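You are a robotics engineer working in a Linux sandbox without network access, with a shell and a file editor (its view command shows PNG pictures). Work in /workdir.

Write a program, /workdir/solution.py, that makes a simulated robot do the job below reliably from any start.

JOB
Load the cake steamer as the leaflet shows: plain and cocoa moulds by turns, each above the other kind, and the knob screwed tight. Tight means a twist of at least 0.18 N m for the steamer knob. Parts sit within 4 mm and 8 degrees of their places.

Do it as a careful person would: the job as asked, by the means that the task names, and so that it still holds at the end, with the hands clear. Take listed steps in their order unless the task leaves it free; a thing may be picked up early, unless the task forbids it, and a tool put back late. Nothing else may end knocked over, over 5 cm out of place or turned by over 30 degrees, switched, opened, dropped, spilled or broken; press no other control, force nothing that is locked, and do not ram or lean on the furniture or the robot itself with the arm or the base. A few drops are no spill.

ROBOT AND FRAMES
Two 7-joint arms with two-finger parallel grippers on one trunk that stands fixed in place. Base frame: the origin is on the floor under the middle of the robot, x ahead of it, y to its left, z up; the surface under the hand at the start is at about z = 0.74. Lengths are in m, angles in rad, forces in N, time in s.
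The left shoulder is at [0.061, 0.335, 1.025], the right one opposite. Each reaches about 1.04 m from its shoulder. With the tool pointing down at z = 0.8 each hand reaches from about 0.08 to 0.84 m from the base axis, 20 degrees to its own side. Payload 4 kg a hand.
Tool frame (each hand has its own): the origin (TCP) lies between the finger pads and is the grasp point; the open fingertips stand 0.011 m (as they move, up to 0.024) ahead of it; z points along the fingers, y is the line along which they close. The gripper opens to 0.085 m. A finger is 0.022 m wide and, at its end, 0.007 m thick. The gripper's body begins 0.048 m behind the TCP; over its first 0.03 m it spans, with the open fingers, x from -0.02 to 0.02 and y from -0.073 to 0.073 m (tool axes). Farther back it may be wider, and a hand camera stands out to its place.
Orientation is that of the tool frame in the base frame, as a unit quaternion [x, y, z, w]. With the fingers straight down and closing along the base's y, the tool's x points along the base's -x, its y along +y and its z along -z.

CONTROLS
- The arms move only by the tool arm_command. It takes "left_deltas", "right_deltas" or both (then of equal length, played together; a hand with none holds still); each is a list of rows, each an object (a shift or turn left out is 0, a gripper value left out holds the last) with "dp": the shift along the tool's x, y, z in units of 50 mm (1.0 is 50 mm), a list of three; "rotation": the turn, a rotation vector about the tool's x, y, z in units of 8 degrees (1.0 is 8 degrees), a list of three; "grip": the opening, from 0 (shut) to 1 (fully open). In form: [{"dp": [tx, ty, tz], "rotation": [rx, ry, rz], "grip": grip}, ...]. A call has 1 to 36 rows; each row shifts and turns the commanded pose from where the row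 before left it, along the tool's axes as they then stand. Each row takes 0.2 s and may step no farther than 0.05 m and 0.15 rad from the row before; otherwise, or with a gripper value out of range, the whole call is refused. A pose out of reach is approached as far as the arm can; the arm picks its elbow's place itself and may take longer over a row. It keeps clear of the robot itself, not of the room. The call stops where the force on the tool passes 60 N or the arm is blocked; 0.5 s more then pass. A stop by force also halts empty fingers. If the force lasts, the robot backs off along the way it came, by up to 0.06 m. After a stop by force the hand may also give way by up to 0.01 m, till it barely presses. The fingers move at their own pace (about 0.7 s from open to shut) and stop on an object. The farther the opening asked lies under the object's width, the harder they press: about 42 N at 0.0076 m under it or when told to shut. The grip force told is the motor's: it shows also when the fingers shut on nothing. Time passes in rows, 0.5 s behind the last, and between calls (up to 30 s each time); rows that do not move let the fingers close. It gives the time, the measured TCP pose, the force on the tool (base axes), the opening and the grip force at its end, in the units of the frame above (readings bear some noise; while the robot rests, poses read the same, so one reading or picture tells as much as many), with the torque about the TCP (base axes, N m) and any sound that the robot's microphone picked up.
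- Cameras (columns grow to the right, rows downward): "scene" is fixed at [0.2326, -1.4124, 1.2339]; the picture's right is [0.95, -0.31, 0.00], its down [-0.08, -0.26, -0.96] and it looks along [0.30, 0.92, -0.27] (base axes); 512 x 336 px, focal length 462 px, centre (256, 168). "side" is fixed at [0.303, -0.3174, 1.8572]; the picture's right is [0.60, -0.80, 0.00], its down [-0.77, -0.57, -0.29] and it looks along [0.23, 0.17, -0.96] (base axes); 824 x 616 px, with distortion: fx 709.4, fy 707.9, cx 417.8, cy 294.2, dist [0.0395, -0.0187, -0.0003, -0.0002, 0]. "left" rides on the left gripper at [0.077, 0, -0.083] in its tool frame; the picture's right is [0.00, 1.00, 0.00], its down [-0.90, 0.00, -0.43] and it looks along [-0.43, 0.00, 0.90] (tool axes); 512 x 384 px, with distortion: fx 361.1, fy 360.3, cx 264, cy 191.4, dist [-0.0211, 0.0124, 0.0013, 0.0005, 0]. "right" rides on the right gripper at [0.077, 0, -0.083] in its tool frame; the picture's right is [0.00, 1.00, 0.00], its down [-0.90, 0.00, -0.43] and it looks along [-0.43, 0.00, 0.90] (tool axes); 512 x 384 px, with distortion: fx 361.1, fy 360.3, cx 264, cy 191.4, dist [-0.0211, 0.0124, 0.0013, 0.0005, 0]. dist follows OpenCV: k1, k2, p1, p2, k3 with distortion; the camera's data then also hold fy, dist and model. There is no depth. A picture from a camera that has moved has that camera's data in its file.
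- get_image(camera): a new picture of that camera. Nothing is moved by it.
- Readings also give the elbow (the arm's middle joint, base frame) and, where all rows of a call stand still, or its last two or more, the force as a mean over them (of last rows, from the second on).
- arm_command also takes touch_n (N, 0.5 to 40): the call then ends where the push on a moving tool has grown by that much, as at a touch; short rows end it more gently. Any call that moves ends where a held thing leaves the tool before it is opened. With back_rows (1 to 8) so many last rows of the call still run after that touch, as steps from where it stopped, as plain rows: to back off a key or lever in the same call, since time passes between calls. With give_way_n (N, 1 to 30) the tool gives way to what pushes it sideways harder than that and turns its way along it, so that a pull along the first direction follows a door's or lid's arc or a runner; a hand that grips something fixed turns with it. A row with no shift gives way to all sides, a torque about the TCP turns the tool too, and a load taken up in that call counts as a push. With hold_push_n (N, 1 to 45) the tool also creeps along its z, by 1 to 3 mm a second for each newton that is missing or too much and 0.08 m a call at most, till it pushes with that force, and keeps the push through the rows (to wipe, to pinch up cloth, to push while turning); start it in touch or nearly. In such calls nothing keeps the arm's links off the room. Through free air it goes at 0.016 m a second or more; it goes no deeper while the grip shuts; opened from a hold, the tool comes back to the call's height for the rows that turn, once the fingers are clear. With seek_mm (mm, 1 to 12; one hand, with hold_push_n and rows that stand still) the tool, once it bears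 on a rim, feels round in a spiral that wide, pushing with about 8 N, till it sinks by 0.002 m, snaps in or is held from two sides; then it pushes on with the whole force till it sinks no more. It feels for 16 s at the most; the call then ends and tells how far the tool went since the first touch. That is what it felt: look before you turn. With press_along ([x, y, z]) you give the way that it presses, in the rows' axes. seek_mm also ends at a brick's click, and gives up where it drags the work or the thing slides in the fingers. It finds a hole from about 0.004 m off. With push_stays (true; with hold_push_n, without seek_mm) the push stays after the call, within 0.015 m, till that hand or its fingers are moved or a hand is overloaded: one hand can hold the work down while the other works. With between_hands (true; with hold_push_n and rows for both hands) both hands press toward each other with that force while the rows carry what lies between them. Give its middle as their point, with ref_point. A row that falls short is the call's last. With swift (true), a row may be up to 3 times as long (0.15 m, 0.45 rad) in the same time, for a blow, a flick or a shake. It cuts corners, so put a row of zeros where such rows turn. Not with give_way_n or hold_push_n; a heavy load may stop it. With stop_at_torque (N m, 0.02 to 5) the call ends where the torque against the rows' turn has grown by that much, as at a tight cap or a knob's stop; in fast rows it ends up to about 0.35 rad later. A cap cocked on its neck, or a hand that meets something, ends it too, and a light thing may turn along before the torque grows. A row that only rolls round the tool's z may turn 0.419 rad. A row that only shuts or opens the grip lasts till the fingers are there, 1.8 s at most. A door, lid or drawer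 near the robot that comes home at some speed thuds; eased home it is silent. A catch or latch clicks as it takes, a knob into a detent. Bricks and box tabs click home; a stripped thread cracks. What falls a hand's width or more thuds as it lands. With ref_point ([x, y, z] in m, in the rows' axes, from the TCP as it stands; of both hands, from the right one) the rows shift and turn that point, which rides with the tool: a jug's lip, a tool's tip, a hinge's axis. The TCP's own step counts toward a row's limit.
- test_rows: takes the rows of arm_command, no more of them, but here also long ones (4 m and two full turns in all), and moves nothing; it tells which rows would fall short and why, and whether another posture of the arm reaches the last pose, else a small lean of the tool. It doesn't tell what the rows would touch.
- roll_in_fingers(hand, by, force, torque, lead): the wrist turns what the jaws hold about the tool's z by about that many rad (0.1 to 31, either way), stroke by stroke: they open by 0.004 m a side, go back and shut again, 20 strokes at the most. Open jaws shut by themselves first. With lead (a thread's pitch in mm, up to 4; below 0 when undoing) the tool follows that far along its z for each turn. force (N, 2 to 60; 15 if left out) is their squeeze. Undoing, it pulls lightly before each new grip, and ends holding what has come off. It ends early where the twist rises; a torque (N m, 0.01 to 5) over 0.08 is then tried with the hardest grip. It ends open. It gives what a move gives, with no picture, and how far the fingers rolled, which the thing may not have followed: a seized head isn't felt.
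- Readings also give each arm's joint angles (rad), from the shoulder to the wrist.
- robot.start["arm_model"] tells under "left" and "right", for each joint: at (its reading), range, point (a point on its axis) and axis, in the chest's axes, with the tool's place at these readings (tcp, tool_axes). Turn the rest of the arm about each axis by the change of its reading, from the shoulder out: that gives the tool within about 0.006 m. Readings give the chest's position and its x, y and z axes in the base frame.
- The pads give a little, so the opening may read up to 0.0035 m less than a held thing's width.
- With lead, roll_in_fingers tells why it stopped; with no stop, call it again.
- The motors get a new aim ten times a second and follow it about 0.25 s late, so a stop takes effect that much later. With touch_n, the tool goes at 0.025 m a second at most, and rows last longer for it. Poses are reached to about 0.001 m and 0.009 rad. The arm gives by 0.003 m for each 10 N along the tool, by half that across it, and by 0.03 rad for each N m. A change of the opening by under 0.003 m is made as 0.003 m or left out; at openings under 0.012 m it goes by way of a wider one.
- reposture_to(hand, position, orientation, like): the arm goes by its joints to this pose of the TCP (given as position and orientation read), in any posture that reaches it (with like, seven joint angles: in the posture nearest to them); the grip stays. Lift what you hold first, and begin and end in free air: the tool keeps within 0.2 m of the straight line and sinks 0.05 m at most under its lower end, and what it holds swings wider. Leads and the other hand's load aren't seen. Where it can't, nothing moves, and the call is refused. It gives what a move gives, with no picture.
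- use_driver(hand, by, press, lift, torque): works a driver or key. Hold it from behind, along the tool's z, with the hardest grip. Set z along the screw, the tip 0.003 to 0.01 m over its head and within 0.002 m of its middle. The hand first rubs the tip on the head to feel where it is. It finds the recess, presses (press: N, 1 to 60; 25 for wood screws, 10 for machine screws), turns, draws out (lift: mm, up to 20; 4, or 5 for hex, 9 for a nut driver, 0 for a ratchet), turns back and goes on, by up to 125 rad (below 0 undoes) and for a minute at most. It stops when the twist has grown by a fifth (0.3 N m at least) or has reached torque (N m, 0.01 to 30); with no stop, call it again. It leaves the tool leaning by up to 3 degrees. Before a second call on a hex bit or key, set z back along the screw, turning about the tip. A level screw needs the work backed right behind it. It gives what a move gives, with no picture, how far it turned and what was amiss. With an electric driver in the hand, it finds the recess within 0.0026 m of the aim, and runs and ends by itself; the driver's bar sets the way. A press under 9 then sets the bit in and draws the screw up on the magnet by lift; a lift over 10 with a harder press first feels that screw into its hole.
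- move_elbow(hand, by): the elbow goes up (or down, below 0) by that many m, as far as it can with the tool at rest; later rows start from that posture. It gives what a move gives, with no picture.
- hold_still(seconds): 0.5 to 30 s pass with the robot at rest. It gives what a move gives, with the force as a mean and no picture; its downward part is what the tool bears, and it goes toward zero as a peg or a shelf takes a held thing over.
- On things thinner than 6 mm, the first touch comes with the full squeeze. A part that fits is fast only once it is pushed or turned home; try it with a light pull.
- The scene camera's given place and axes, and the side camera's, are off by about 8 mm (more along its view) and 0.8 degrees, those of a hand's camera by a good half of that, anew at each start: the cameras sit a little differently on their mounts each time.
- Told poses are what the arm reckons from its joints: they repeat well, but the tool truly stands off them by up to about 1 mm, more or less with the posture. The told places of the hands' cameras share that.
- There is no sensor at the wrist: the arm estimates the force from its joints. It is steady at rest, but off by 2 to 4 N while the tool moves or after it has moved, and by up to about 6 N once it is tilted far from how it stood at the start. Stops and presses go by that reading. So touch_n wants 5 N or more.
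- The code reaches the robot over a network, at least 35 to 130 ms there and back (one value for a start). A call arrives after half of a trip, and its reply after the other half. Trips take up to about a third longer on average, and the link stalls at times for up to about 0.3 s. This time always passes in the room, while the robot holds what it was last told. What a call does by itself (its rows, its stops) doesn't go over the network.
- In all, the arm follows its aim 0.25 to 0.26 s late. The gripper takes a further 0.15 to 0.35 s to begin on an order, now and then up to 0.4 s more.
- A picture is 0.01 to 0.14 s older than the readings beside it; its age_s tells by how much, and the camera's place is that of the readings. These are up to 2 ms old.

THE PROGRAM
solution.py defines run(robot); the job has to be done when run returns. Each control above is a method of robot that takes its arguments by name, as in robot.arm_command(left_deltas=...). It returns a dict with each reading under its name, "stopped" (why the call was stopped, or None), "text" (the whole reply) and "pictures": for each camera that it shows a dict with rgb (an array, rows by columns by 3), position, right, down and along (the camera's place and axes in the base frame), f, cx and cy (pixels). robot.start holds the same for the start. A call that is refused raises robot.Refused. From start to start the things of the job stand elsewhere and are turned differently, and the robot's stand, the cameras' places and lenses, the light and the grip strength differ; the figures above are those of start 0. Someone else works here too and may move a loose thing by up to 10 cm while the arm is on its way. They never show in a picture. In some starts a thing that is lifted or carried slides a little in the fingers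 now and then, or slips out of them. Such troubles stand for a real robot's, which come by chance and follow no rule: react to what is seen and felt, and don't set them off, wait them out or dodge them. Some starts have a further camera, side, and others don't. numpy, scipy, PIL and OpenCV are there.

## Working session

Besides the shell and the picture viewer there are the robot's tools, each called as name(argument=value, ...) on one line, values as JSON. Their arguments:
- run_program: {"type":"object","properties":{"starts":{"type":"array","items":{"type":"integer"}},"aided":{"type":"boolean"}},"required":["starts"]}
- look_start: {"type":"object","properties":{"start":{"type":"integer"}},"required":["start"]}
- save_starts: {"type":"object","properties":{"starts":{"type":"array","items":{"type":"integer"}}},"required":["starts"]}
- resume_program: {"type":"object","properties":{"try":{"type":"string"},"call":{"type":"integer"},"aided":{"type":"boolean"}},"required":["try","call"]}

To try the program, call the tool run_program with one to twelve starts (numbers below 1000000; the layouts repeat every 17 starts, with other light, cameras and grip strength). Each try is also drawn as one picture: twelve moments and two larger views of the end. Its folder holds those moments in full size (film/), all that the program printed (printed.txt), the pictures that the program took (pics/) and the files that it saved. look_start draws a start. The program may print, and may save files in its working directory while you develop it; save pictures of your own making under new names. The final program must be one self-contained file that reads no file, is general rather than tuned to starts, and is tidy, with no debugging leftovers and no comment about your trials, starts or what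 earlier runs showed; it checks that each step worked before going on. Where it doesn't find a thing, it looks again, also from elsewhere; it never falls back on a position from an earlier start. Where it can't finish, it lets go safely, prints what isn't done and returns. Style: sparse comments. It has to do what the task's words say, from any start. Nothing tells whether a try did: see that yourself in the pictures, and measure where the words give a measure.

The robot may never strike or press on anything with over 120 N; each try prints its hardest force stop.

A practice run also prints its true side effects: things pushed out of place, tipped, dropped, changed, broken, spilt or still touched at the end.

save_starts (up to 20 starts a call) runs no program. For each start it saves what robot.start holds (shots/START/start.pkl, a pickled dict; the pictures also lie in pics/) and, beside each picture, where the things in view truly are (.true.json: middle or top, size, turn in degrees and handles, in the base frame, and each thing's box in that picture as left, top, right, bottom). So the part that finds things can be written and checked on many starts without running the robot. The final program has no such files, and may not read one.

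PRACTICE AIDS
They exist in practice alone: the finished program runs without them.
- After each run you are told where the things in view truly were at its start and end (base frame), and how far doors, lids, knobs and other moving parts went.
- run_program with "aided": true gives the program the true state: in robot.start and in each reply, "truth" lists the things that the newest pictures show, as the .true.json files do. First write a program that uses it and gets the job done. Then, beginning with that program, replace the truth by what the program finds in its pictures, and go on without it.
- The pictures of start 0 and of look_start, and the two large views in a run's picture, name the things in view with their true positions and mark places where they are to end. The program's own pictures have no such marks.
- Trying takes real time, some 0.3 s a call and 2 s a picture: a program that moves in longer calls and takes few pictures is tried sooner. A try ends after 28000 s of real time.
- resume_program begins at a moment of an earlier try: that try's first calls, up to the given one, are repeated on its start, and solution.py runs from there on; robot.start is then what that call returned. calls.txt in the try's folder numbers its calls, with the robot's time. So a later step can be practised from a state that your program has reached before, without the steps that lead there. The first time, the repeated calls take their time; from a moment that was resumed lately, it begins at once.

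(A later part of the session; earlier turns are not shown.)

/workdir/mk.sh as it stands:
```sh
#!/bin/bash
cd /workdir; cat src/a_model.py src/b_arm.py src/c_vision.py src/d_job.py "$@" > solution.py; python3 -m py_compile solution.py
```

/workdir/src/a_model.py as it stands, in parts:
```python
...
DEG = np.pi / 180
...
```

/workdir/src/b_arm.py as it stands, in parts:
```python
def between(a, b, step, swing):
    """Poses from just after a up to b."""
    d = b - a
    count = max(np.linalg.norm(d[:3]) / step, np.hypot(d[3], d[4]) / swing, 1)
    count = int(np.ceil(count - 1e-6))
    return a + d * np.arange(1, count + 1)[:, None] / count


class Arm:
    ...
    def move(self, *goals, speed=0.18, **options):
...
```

View /workdir/runs/007_start0/film.png

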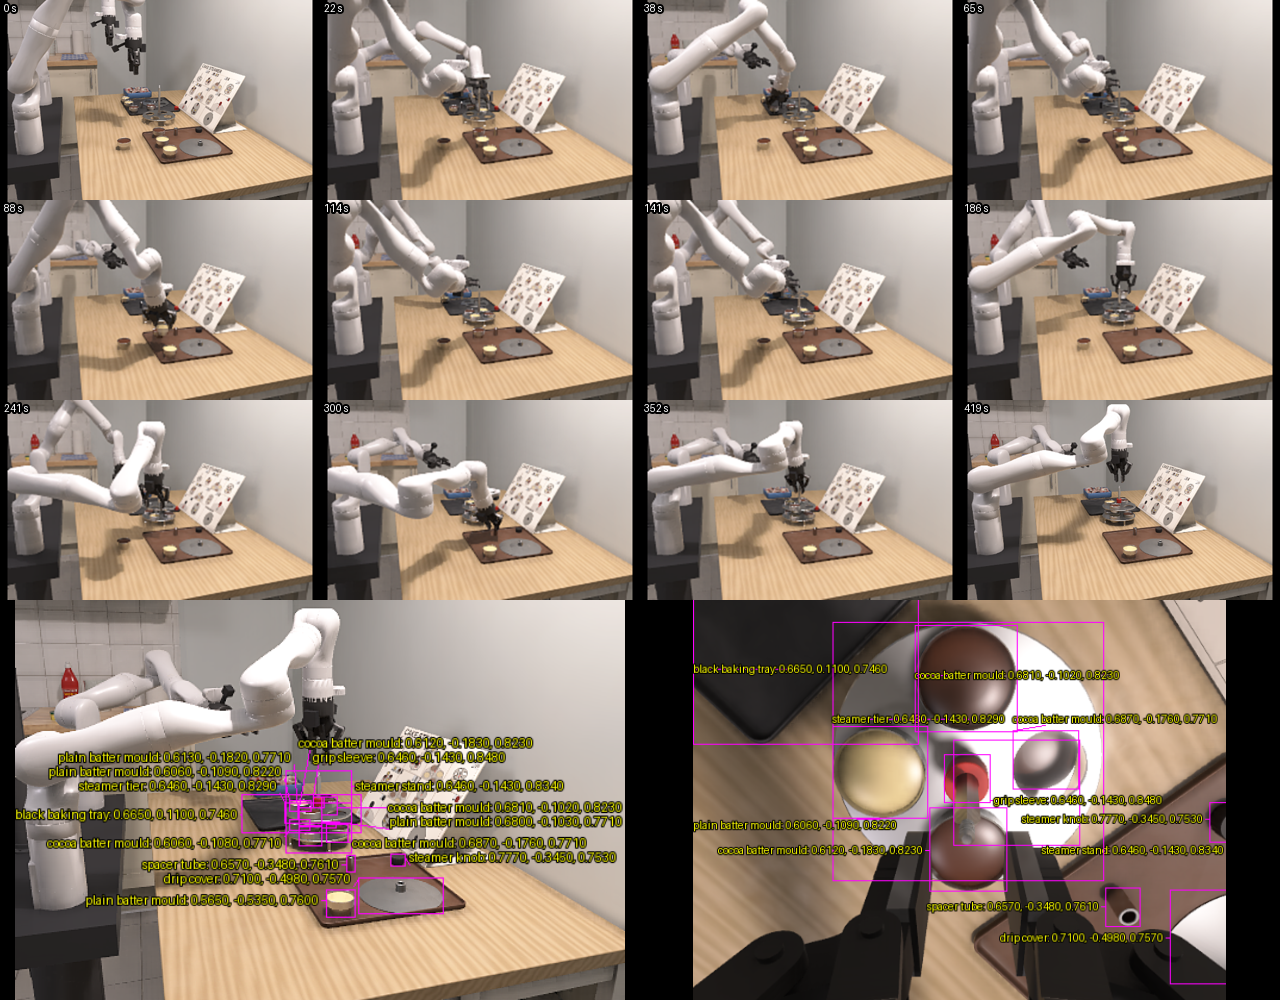

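```bash
cd /workdir; awk '$2>175 && $2<245' runs/007_start0/calls.txt | tr '\n' ';'; cat > dev_t.py <<'EOF'

def run(robot):
    a=Arm(robot,'right');print(a.pose,robot.start['right_joint angles'],robot.start['right_elbow'],'arm_model' in robot.start)
    goal=np.array([.565,-.535,.84,-70*DEG,0])
    for q in between(a.pose,goal,.05,.4):
        st=a.move(q);print(st,np.round(a.pose,3),a.reply['right_joint angles'],a.reply['right_elbow'])
        if st: print(a.reply['text'][-400:]);break
EOF
./mk.sh dev_t.py
```

```text
102 175.8 s arm_command;103 178.7 s arm_command;104 180.0 s arm_command;105 181.4 s arm_command;106 181.4 s get_image;107 185.8 s arm_command;108 185.8 s get_image;109 185.9 s get_image;110 188.5 s arm_command;111 189.9 s arm_command;112 191.1 s arm_command;113 191.2 s get_image;114 192.1 s arm_command;115 193.5 s arm_command;116 199.7 s arm_command;117 199.7 s get_image;118 200.9 s arm_command;119 201.8 s arm_command;120 203.3 s arm_command;121 205.2 s arm_command;122 208.0 s arm_command;123 212.4 s arm_command;124 213.5 s arm_command;125 214.3 s arm_command;126 214.4 s get_image;127 215.8 s arm_command;128 215.8 s get_image;129 215.9 s get_image;130 216.9 s arm_command;131 220.2 s arm_command;132 226.8 s arm_command;133 230.8 s arm_command;134 233.3 s arm_command;135 234.5 s arm_command;136 235.3 s arm_command;137 235.4 s get_image;138 236.5 s arm_command;139 238.2 s arm_command;140 240.8 s arm_command;141 240.8 s get_image;142 242.0 s arm_command;143 244.8 s arm_command;
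```

resume_program(try="runs/007_start0", call=115)

```text
start 0: the program ran to its end; ended at 204 s after 7 calls; force stops 0; side effects: none; picture: runs/008_start0/film.png
truly, at the start (base frame, m): steamer stand middle [0.646, -0.144, 0.834], turned 4.0 degrees; steamer tier middle [0.717, 0.155, 0.753], turned -90.0 degrees; drip cover middle [0.71, -0.498, 0.757], turned 79.0 degrees; spacer tube middle [0.61, 0.08, 0.761], turned 85.0 degrees; spacer tube middle [0.659, -0.353, 0.761], turned 180.0 degrees; grip sleeve middle [0.796, -0.01, 0.754], turned 80.0 degrees; plain batter mould middle [0.542, 0.116, 0.76], turned -164.0 degrees; cocoa batter mould middle [0.55, 0.011, 0.76], turned 135.0 degrees; cocoa batter mould middle [0.65, 0.018, 0.76], turned -90.0 degrees; plain batter mould middle [0.539, 0.212, 0.76], turned -11.0 degrees; cocoa batter mould middle [0.58, -0.349, 0.76], turned 161.0 degrees; plain batter mould middle [0.565, -0.535, 0.76], turned -90.0 degrees; plain batter mould middle [0.565, -0.445, 0.76], turned -90.0 degrees; cocoa batter mould middle [0.413, -0.412, 0.756], turned -82.0 degrees; steamer knob middle [0.777, -0.345, 0.753], turned -90.0 degrees; brown baking tray middle [0.665, -0.44, 0.746], turned -90.0 degrees
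truly, at the end (base frame, m): steamer stand middle [0.646, -0.143, 0.834], turned 4.0 degrees; steamer tier middle [0.647, -0.143, 0.829], turned -86.0 degrees; drip cover middle [0.71, -0.498, 0.757], turned 79.0 degrees; spacer tube middle [0.646, -0.143, 0.803], turned 84.0 degrees; spacer tube middle [0.659, -0.353, 0.761], turned 180.0 degrees; grip sleeve middle [0.796, -0.01, 0.754], turned 80.0 degrees; plain batter mould middle [0.68, -0.104, 0.771], turned -165.0 degrees; cocoa batter mould middle [0.687, -0.177, 0.771], turned 133.0 degrees; cocoa batter mould middle [0.606, -0.108, 0.771], turned -90.0 degrees; plain batter mould middle [0.539, 0.212, 0.76], turned -11.0 degrees; cocoa batter mould middle [0.681, -0.103, 0.82], turned 160.0 degrees; plain batter mould middle [0.565, -0.535, 0.76], turned -90.0 degrees; plain batter mould middle [0.613, -0.183, 0.771], turned -91.0 degrees; cocoa batter mould middle [0.413, -0.412, 0.756], turned -82.0 degrees; steamer knob middle [0.777, -0.345, 0.753], turned -90.0 degrees; brown baking tray middle [0.665, -0.44, 0.746], turned -90.0 degrees
[ 6.80700000e-01 -1.02800000e-01  8.93300000e-01 -4.88653976e+00
  2.45950067e-04] [0.103, 1.119, -0.909, 0.738, -2.351, -1.52, 0.733] [0.435, -0.2989, 1.2128] True
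None [ 6.690e-01 -1.460e-01  8.890e-01 -4.517e+00  3.000e-03] [-0.021, 1.079, -0.953, 0.906, -2.335, -1.461, 1.087] [0.4279, -0.346, 1.2279]
None [ 6.57e-01 -1.89e-01  8.83e-01 -4.15e+00 -2.00e-03] [-0.145, 1.066, -1.028, 1.038, -2.281, -1.428, 1.436] [0.421, -0.391, 1.2331]
None [ 6.460e-01 -2.340e-01  8.770e-01 -3.789e+00 -1.000e-03] [-0.267, 1.068, -1.101, 1.141, -2.227, -1.412, 1.796] [0.4111, -0.435, 1.232]
None [ 6.350e-01 -2.760e-01  8.720e-01 -3.421e+00  2.000e-03] [-0.384, 1.08, -1.173, 1.229, -2.171, -1.408, 2.169] [0.3981, -0.4772, 1.228]
None [ 6.230e-01 -3.180e-01  8.660e-01 -3.054e+00  2.000e-03] [-0.499, 1.105, -1.244, 1.3, -2.119, -1.414, 2.552] [0.3829, -0.517, 1.2188]
None [ 6.110e-01 -3.630e-01  8.620e-01 -2.684e+00 -1.000e-03] [-0.609, 1.131, -1.307, 1.354, -2.063, -1.429, 2.948] [0.3638, -0.555, 1.2089]
fell short [ 0.604 -0.388  0.859 -2.467 -0.   ] [-0.649, 1.466, -1.838, 1.379, -1.625, -1.852, 3.065] [0.385, -0.5929, 1.0751]
 -1.838, 1.379, -1.625, -1.852, 3.065]
right_elbow: [0.385, -0.5929, 1.0751]
right hand out of reach, approached as far as the arm can: row 3 (row 3: joint 7 at its end (1 is at the shoulder); short by 0.007 m and 0.052 rad)
right joints allow a turn about the tool's z of: [6.283, 0.0]
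chest position: [-0.0001, -0.0001, 1.0248]
chest axes: [[1.0, -0.0001, 0.0], [0.0001, 1.0, 0.0], [0.0, 0.0, 1.0]]
```

```bash
cd /workdir && ls && cat mk.sh && wc -l src/* *.py
```

```text
__pycache__
ba0.pkl
ba0.py
dev_aided.py
dev_plan.py
dev_t.py
explore_lib.py
meas.py
mk.sh
mont.py
pics
runs
shots
solution.py
src
start0
truth_all.txt
v
vis0.py
#!/bin/bash
cd /workdir; cat src/a_model.py src/b_arm.py src/c_vision.py src/d_job.py "$@" > solution.py; python3 -m py_compile solution.py
  165 src/a_model.py
  215 src/b_arm.py
    0 src/c_vision.py
    0 src/d_job.py
   73 ba0.py
   66 dev_aided.py
   28 dev_plan.py
    7 dev_t.py
   48 explore_lib.py
   30 meas.py
   17 mont.py
  387 solution.py
   34 vis0.py
 1070 total
```

```bash
cd /workdir && cat src/a_model.py src/b_arm.py
```

```text
"""Loads the cake steamer: moulds, spacer, tier, moulds, spacer, cover, sleeve, knob."""
from collections import namedtuple
from functools import lru_cache

import cv2
import numpy as np
from scipy.spatial.transform import Rotation

DEG = np.pi / 180
UP = np.array([0.0, 0.0, 1.0])
TABLE = 0.74
TRAY_FLOOR = 0.004
CLUTTER = 0.04

# Sizes in m. solids: (radius, bottom, top); hold: height of the fingertips over the part's foot.
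Shape = namedtuple('Shape', 'solids bore width hold leans')
MOULD = Shape(((0.0215, 0, 0.018), (0.027, 0.018, 0.033)), 0, 0.054, 0.021,
              (-32, -24, -16, 0, 8, 16, 24, 32))
SHAPES = {
    'plain': MOULD,
    'cocoa': MOULD,
    'spacer': Shape(((0.0088, 0, 0.034),), 0.0062, 0.0176, 0.016, (-34, -28, -20, 0, 20, 30, 38)),
    'tier': Shape(((0.0846, 0, 0.004), (0.0104, 0.004, 0.018)), 0, 0.0208, 0.0058, (-32, 35)),
    'cover': Shape(((0.0846, 0, 0.003), (0.0104, 0.010, 0.026)), 0.0062, 0.0208, 0.012, (-30, -20, 20, 30)),
    'sleeve': Shape(((0.0122, 0, 0.020),), 0.0062, 0.0244, 0.009, (-30, -20, 0, 10, 20, 30, 38)),
    'knob': Shape(((0.0157, 0, 0.018),), 0, 0.032, 0.009, (-30, -20, -10, 0, 10, 20, 30)),
    'stand': Shape(((0.0846, 0.028, 0.032), (0.0104, 0.032, 0.046), (0.0057, 0.046, 0.173),
                    (0.0025, 0.173, 0.189)), 0, 0.008, 0.15, (0, 10, 20, 30)),
}
HOLE_RADIUS = 0.0235
HOLES = 0.037 * np.array([[1, 1, 0], [-1, 1, 0], [-1, -1, 0], [1, -1, 0]])
ROD_TOP = 0.189


class Trouble(Exception):
    pass


def unit(v):
    return v / np.linalg.norm(v, axis=-1, keepdims=True)


def turn(v):
    return Rotation.from_rotvec(v).as_matrix()


def wrap(angle, period=2 * np.pi):
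    return (angle + period / 2) % period - period / 2


def level(v):
    return np.hypot(v[..., 0], v[..., 1])


def circle(count):
    around = np.arange(count) * 2 * np.pi / count
    return np.c_[np.cos(around), np.sin(around), 0 * around]


class Thing:
    """A part, with p the middle of its foot and R its axes."""

    def __init__(self, kind, p, R=np.eye(3)):
        self.kind, self.shape = kind, SHAPES[kind]
        self.p, self.R = np.array(p, float), np.array(R, float)
        self.height = self.shape.solids[-1][2]
        self.radius = max(s[0] for s in self.shape.solids)

    def copy(self):
        return Thing(self.kind, self.p, self.R)

    @property
    def yaw(self):
        return np.arctan2(self.R[1, 0], self.R[0, 0])

    @property
    def tilt(self):
        return np.arccos(np.clip(self.R[2, 2], -1, 1))

    def cylinders(self):
        x, y, z = self.p
        return [(x, y, r, z + bottom, z + top) for r, bottom, top in self.shape.solids]


# A tool pose is [x, y, z, heading, lean]. The fingers close level; they lean from straight
# down toward the heading, which counts whole turns.
def attitude(heading, lean):
    heading, lean = np.broadcast_arrays(heading, lean)
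    ch, sh, cl, sl = np.cos(heading), np.sin(heading), np.cos(lean), np.sin(lean)
    rows = [-cl * ch, -sh, sl * ch, -cl * sh, ch, sl * sh, -sl, 0 * cl, -cl]
    return np.stack(rows, -1).reshape(heading.shape + (3, 3))


def axes_of(pose):
    return attitude(pose[..., 3], pose[..., 4])


def shifted(pose, by):
    return pose + np.r_[by, 0, 0]


def raised(pose, by):
    return shifted(pose, by * UP)


def fingertip(opening):
    return np.sqrt(0.05715 ** 2 - (opening / 2 - 0.005) ** 2) - 0.0325


def grip_pose(shape, foot, heading, lean):
    """The pose in which the lowest corners of the pads lie on the part's sides."""
    across = 0.0085 * np.clip(lean / (30 * DEG), -1, 1)
    point = foot + UP * (shape.hold + (0.011 - abs(across)) * abs(np.sin(lean)))
    tcp = point - attitude(heading, lean) @ [across, 0, fingertip(shape.width)]
    return np.concatenate([tcp, np.stack(np.broadcast_arrays(heading, lean), -1)], -1)


def finger_boxes(opening):
    y, tip = opening / 2, fingertip(opening)
    boxes = [(-0.011, 0.011, y, y + 0.007, tip - 0.006, tip),
             (-0.011, 0.011, y, y + 0.014, tip - 0.040, tip - 0.006),
             (-0.0195, 0.0195, y, y + 0.033, tip - 0.056, tip - 0.040),
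             (-0.0195, 0.0195, y, y / 2 + 0.053, -0.05, tip - 0.056)]
    return boxes + [(a, b, -d, -c, e, f) for a, b, c, d, e, f in boxes]


BODY_BOXES = [(-0.0195, 0.0195, -0.073, 0.073, -0.095, -0.048),
              (-0.055, -0.031, -0.018, 0.018, -0.120, -0.083),
              (0.035, 0.065, -0.006, 0.006, -0.125, -0.103),
              (0.062, 0.099, -0.015, 0.015, -0.116, -0.083),
              (0.035, 0.077, -0.047, 0.047, -0.170, -0.133)]


@lru_cache(maxsize=None)
def hand_points(opening):
    """Points on the skin of the fingers and of the body, in tool axes."""
    def skin(box):
        spans = np.reshape(box, (3, 2))
        ticks = [np.linspace(a, b, int((b - a) / 0.011) + 2) for a, b in spans]
        grid = np.stack(np.meshgrid(*ticks), -1).reshape(-1, 3)
        return grid[np.isin(grid[:, 0], spans[0]) | (grid[:, 2] == spans[2, 1])]
    barrel = [0.038 * circle(24) + UP * z for z in (-0.10, -0.12, -0.14, -0.16, -0.19, -0.22)]
    return (np.vstack([skin(box) for box in finger_boxes(opening)]),
            np.vstack([skin(box) for box in BODY_BOXES] + barrel))


def gap_to(points, cylinders):
    """For each set of points, its least distance to posts that rise from the table."""
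    gap = np.full(len(points), 0.1)
    low, high = points.min(1) - 0.05, points.max(1) + 0.05
    for x, y, r, _, top in cylinders:
        near = ((low[:, 0] < x + r) & (high[:, 0] > x - r) & (low[:, 1] < y + r)
                & (high[:, 1] > y - r) & (low[:, 2] < top))
        if near.any():
            q = points[near]
            out, over = np.hypot(q[..., 0] - x, q[..., 1] - y) - r, q[..., 2] - top
            if r > 0.05:
                over = 7 * over  # the height of a plate is known well
            d = np.where((out > 0) & (over > 0), np.hypot(out, over), np.maximum(out, over))
            gap[near] = np.minimum(gap[near], d.min(1))
    return gap


def placed_at(points, poses):
    return poses[:, None, :3] + points @ np.swapaxes(axes_of(poses), 1, 2)


def between(a, b, step, swing):
    """Poses from just after a up to b."""
    d = b - a
    count = max(np.linalg.norm(d[:3]) / step, np.hypot(d[3], d[4]) / swing, 1)
    count = int(np.ceil(count - 1e-6))
    return a + d * np.arange(1, count + 1)[:, None] / count


class Arm:
    def __init__(self, robot, name):
        self.robot, self.name = robot, name
        self.side = 1 if name == 'left' else -1
        self.shoulder = np.array(robot.start['chest position']) + [0.061, 0.335 * self.side, 0]
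        self.mount = np.zeros(6)
        self.held = None
        self.read(robot.start)
        self.aim = (self.p, self.R)

    def read(self, reply):
        def value(key):
            return reply[f'{self.name}_{key}']
        self.reply = reply
        self.p = np.array(value('position'))
        self.R = Rotation.from_quat(value('orientation')).as_matrix()
        self.opening = value('grip_width')
        self.force = np.array(value('contact_force'))
        rough = self.bearing(self.p - 0.31 * self.R[:, 2]) + self.side * (np.pi - value('joint angles')[6])
        heading = rough + wrap(np.arctan2(-self.R[0, 1], self.R[1, 1]) - rough)
        self.pose = np.r_[self.p, heading, np.arctan2(-self.R[2, 0], -self.R[2, 2])]

    def bearing(self, point):
        d = point - self.shoulder
        return np.arctan2(d[..., 1], d[..., 0])

    def margins(self, poses):
        """The reach (m) and the wrist roll (rad) that the poses leave to spare."""
        wrist = poses[..., :3] - 0.3095 * axes_of(poses)[..., 2]
        span = np.linalg.norm(wrist - self.shoulder, axis=-1)
        roll = self.side * (poses[..., 3] - self.bearing(wrist))
        reach = np.minimum(np.minimum(0.734 - span, span - 0.27), level(wrist - self.shoulder) - 0.15)
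        return reach, np.minimum(roll + 3 * DEG, 345 * DEG - roll)

    def play(self, poses, **options):
        """Goes through the poses, one a row. Returns why it stopped, if it did."""
        for first in range(0, len(poses), 36):
            rows = []
            p, R = self.aim
            for pose in poses[first:first + 36]:
                axes = axes_of(pose)
                rows.append({'dp': (R.T @ (pose[:3] - p) / 0.05).tolist(),
                             'rotation': (Rotation.from_matrix(R.T @ axes).as_rotvec() / (8 * DEG)).tolist()})
                p, R = pose[:3], axes
            self.read(self.robot.arm_command(**{self.name + '_deltas': rows}, **options))
            slack = Rotation.from_matrix(R.T @ self.R).as_rotvec()
            astray = np.linalg.norm(self.p - p) > 0.004 or np.linalg.norm(slack) > 0.03
            if self.reply['stopped'] or astray:
                self.aim = (self.p, self.R)
                return self.reply['stopped'] or 'fell short'
            self.aim = (p + 0.3 * (self.p - p), R @ turn(0.3 * slack))
        return None

    def move(self, *goals, speed=0.18, **options):
        poses, here = [], self.pose
        for goal in goals:
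            if poses:
                poses.append(here)
            poses.extend(between(here, goal, 0.2 * speed, 0.12))
            here = goal
        return self.play(poses, **options)

    def feel(self, goal, speed=0.02, force=9):
        """Goes to the goal until something is met. Returns the distance that is left."""
        left = np.inf
        for _ in range(5):
            stopped = self.move(goal, speed=speed, touch_n=force)
            before, left = left, np.linalg.norm(goal[:3] - self.p)
            # Joint friction can pass for a touch, so a touch only counts when it repeats.
            if not stopped or left < 0.0015 or before - left < 0.002:
                break
            speed = min(speed, 0.012)
        return left

    def grip(self, opening):
        rows = [{'grip': float(np.clip(opening / 0.085, 0, 1))}]
        self.read(self.robot.arm_command(**{self.name + '_deltas': rows}))

    def take(self, thing):
        self.held = Thing(thing.kind, self.R.T @ (thing.p - self.p), self.R.T @ thing.R)

    def load(self):
        return Thing(self.held.kind, self.p + self.R @ self.held.p, self.R @ self.held.R)

    def holds(self):
        return abs(self.opening - self.held.shape.width + 0.001) < 0.005

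    def skin(self):
        points = np.vstack(hand_points(round(self.opening, 3)))
        if self.held:
            body = np.vstack([circle(30) * s + UP * bottom for r, bottom, _ in self.held.shape.solids
                              for s in np.arange(r, 0, -0.015)])
            points = np.vstack([points, self.held.p + body @ self.held.R.T])
        return points


Plan = namedtuple('Plan', 'cost arm thing pick place')


def strain(margin, least, enough):
    """0 with enough margin, 1 with the least, and out of the question below that."""
    return np.where(margin < least, np.inf, np.clip((enough - margin) / (enough - least), 0, 1) ** 2)


class Room:
    """What stands on the table, and the ways of the hands among it."""

    def __init__(self):
        self.table = TABLE
        self.stand = None
        self.stack = []
        self.loose = []
        self.back = 0.8
        self.sides = (-np.inf, np.inf)

    def things(self):
        return ([self.stand] if self.stand else []) + self.stack + self.loose

    def fence(self):
        """The leaflet leans behind the parts, and other things may stand beside them."""
        self.back = max(t.p[0] + t.radius for t in self.things())
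        self.sides = (min(t.p[1] - t.radius for t in self.things()) - 0.04,
                      max(t.p[1] + t.radius for t in self.things()) + 0.04)

    def clearance(self, points, but=None):
        gap = gap_to(points, [c for t in self.things() if t is not but for c in t.cylinders()])
        x, y, z = points[..., 0], points[..., 1], points[..., 2] - self.table
        leaflet = 0.85 * (self.back + 0.02 + 0.55 * z - x)
        beside = np.maximum(z - 0.06, np.minimum(y - self.sides[0], self.sides[1] - y))
        return np.minimum(gap, np.minimum(leaflet, beside).min(1))

    def strain_of(self, arm, poses, opening, rise, but=None):
        """How awkward each pose is to come down to from rise above it."""
        reach, roll = np.minimum(arm.margins(poses), arm.margins(raised(poses, rise)))
        cost = strain(reach, 0.002, 0.04) + strain(roll, 0, 25 * DEG)
        wrist = poses[:, :3] - 0.3095 * axes_of(poses)[..., 2]
        cost += 3 * np.clip(arm.side * (self.stand.p[1] - wrist[:, 1]), 0, None)
        fine = np.isfinite(cost)
        if fine.any():
            fingers, body = (self.clearance(placed_at(q, poses[fine]), but) for q in hand_points(opening))
            cost[fine] += 3 * strain(fingers, 0.0012, 0.012) + 3 * strain(body, 0.003, 0.018)
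        return cost

    def hover(self, thing):
        """How far to lift a loose part so that it clears all the others."""
        return self.table + CLUTTER + 0.018 - thing.p[2]

    def plans(self, arm, thing, seat, rise):
        """The best way for each lean in which the arm can take the thing to its seat."""
        shape, found = thing.shape, []
        headings = arm.side * np.arange(-70, 380, 10) * DEG
        ends = headings + (wrap(seat.yaw - thing.yaw, np.pi / 2) if thing.kind == 'tier' else 0)
        change = ends[None] - headings[:, None]
        for lean in np.array(shape.leans) * DEG:
            picks, places = grip_pose(shape, thing.p, headings, lean), grip_pose(shape, seat.p, ends, lean)
            first = self.strain_of(arm, picks, round(shape.width + 0.012, 3), self.hover(thing), thing)
            second = self.strain_of(arm, places, round(shape.width + 0.006, 3), rise)
            cost = (first[:, None] + second[None] + 0.15 * abs(change) + 0.2 * abs(lean) + 0.3 * (lean > 0)
                    + 0.03 * abs(headings - arm.pose[3])[:, None])
            if thing.kind == 'tier':
                cost[abs(wrap(change - seat.yaw + thing.yaw, np.pi / 2)) > 0.01] = np.inf
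            i, j = np.unravel_index(np.argmin(cost), cost.shape)
            if np.isfinite(cost[i, j]):
                found.append(Plan(cost[i, j], arm, thing, picks[i], places[j]))
        return found

    def route(self, arm, goal):
        """Waypoints from where the arm is to the goal, well clear of everything."""
        here, skin = arm.pose, arm.skin()
        routes = [[goal]]
        aside = np.r_[0.52, 0.24 * arm.side]

        def outside(pose):
            away = pose[:2] - self.stand.p[:2] if self.stand else np.zeros(2)
            if not 0.03 < np.linalg.norm(away) < 0.12:
                return pose
            return shifted(pose, np.r_[0.05 * unit(unit(away) + unit(aside - pose[:2])), 0])

        for z in (max(here[2], goal[2]), self.table + 0.17, self.table + 0.25):
            a, b = (np.r_[q[:2], max(q[2], z), q[3:]] for q in (here, goal))
            c, d = outside(here), outside(goal)
            z = max(a[2], b[2])
            middle = [np.r_[aside, z, here[3:]], np.r_[aside, z, goal[3:]]]
            routes += [[a, goal], [b, goal], [a, b, goal], [c, d, goal], [c, np.r_[d[:3], here[3:]], d, goal],
                       middle + [goal], [a] + middle + [b, goal], [c] + middle + [d, goal]]
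        best, least = None, np.inf
        for route in routes:
            stops = [here] + route
            length = sum(np.linalg.norm((b - a) * [1, 1, 1, 0.1, 0.1]) + 0.02 for a, b in zip(stops, stops[1:]))
            if length >= least:
                continue
            poses = np.vstack([here] + [between(a, b, 0.015, 0.15) for a, b in zip(stops, stops[1:])])
            points = placed_at(skin, poses)
            gap = np.minimum(self.clearance(points), points[..., 2].min(1) - self.table - CLUTTER + 0.008)
            reach, roll = arm.margins(poses)
            cost = length
            # Near its two ends a route needs no more room than those ends have.
            away = np.minimum(*(np.linalg.norm((poses - q) * [1, 1, 1, 0.1, 0.1], axis=1) for q in (here, goal)))
            for margin, enough in ((gap, 0.025), (reach, 0.015), (0.1 * roll, 0.01)):
                wanted = np.minimum(enough, min(margin[0], margin[-1]) + 0.2 * away)
                cost += 100 * max(0, (wanted - margin).max() - 0.001)
                cost += np.inf if margin.min() < min(0, margin[0] - 0.001) else 0
            if cost < least:
                best, least = route, cost
        return best
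```

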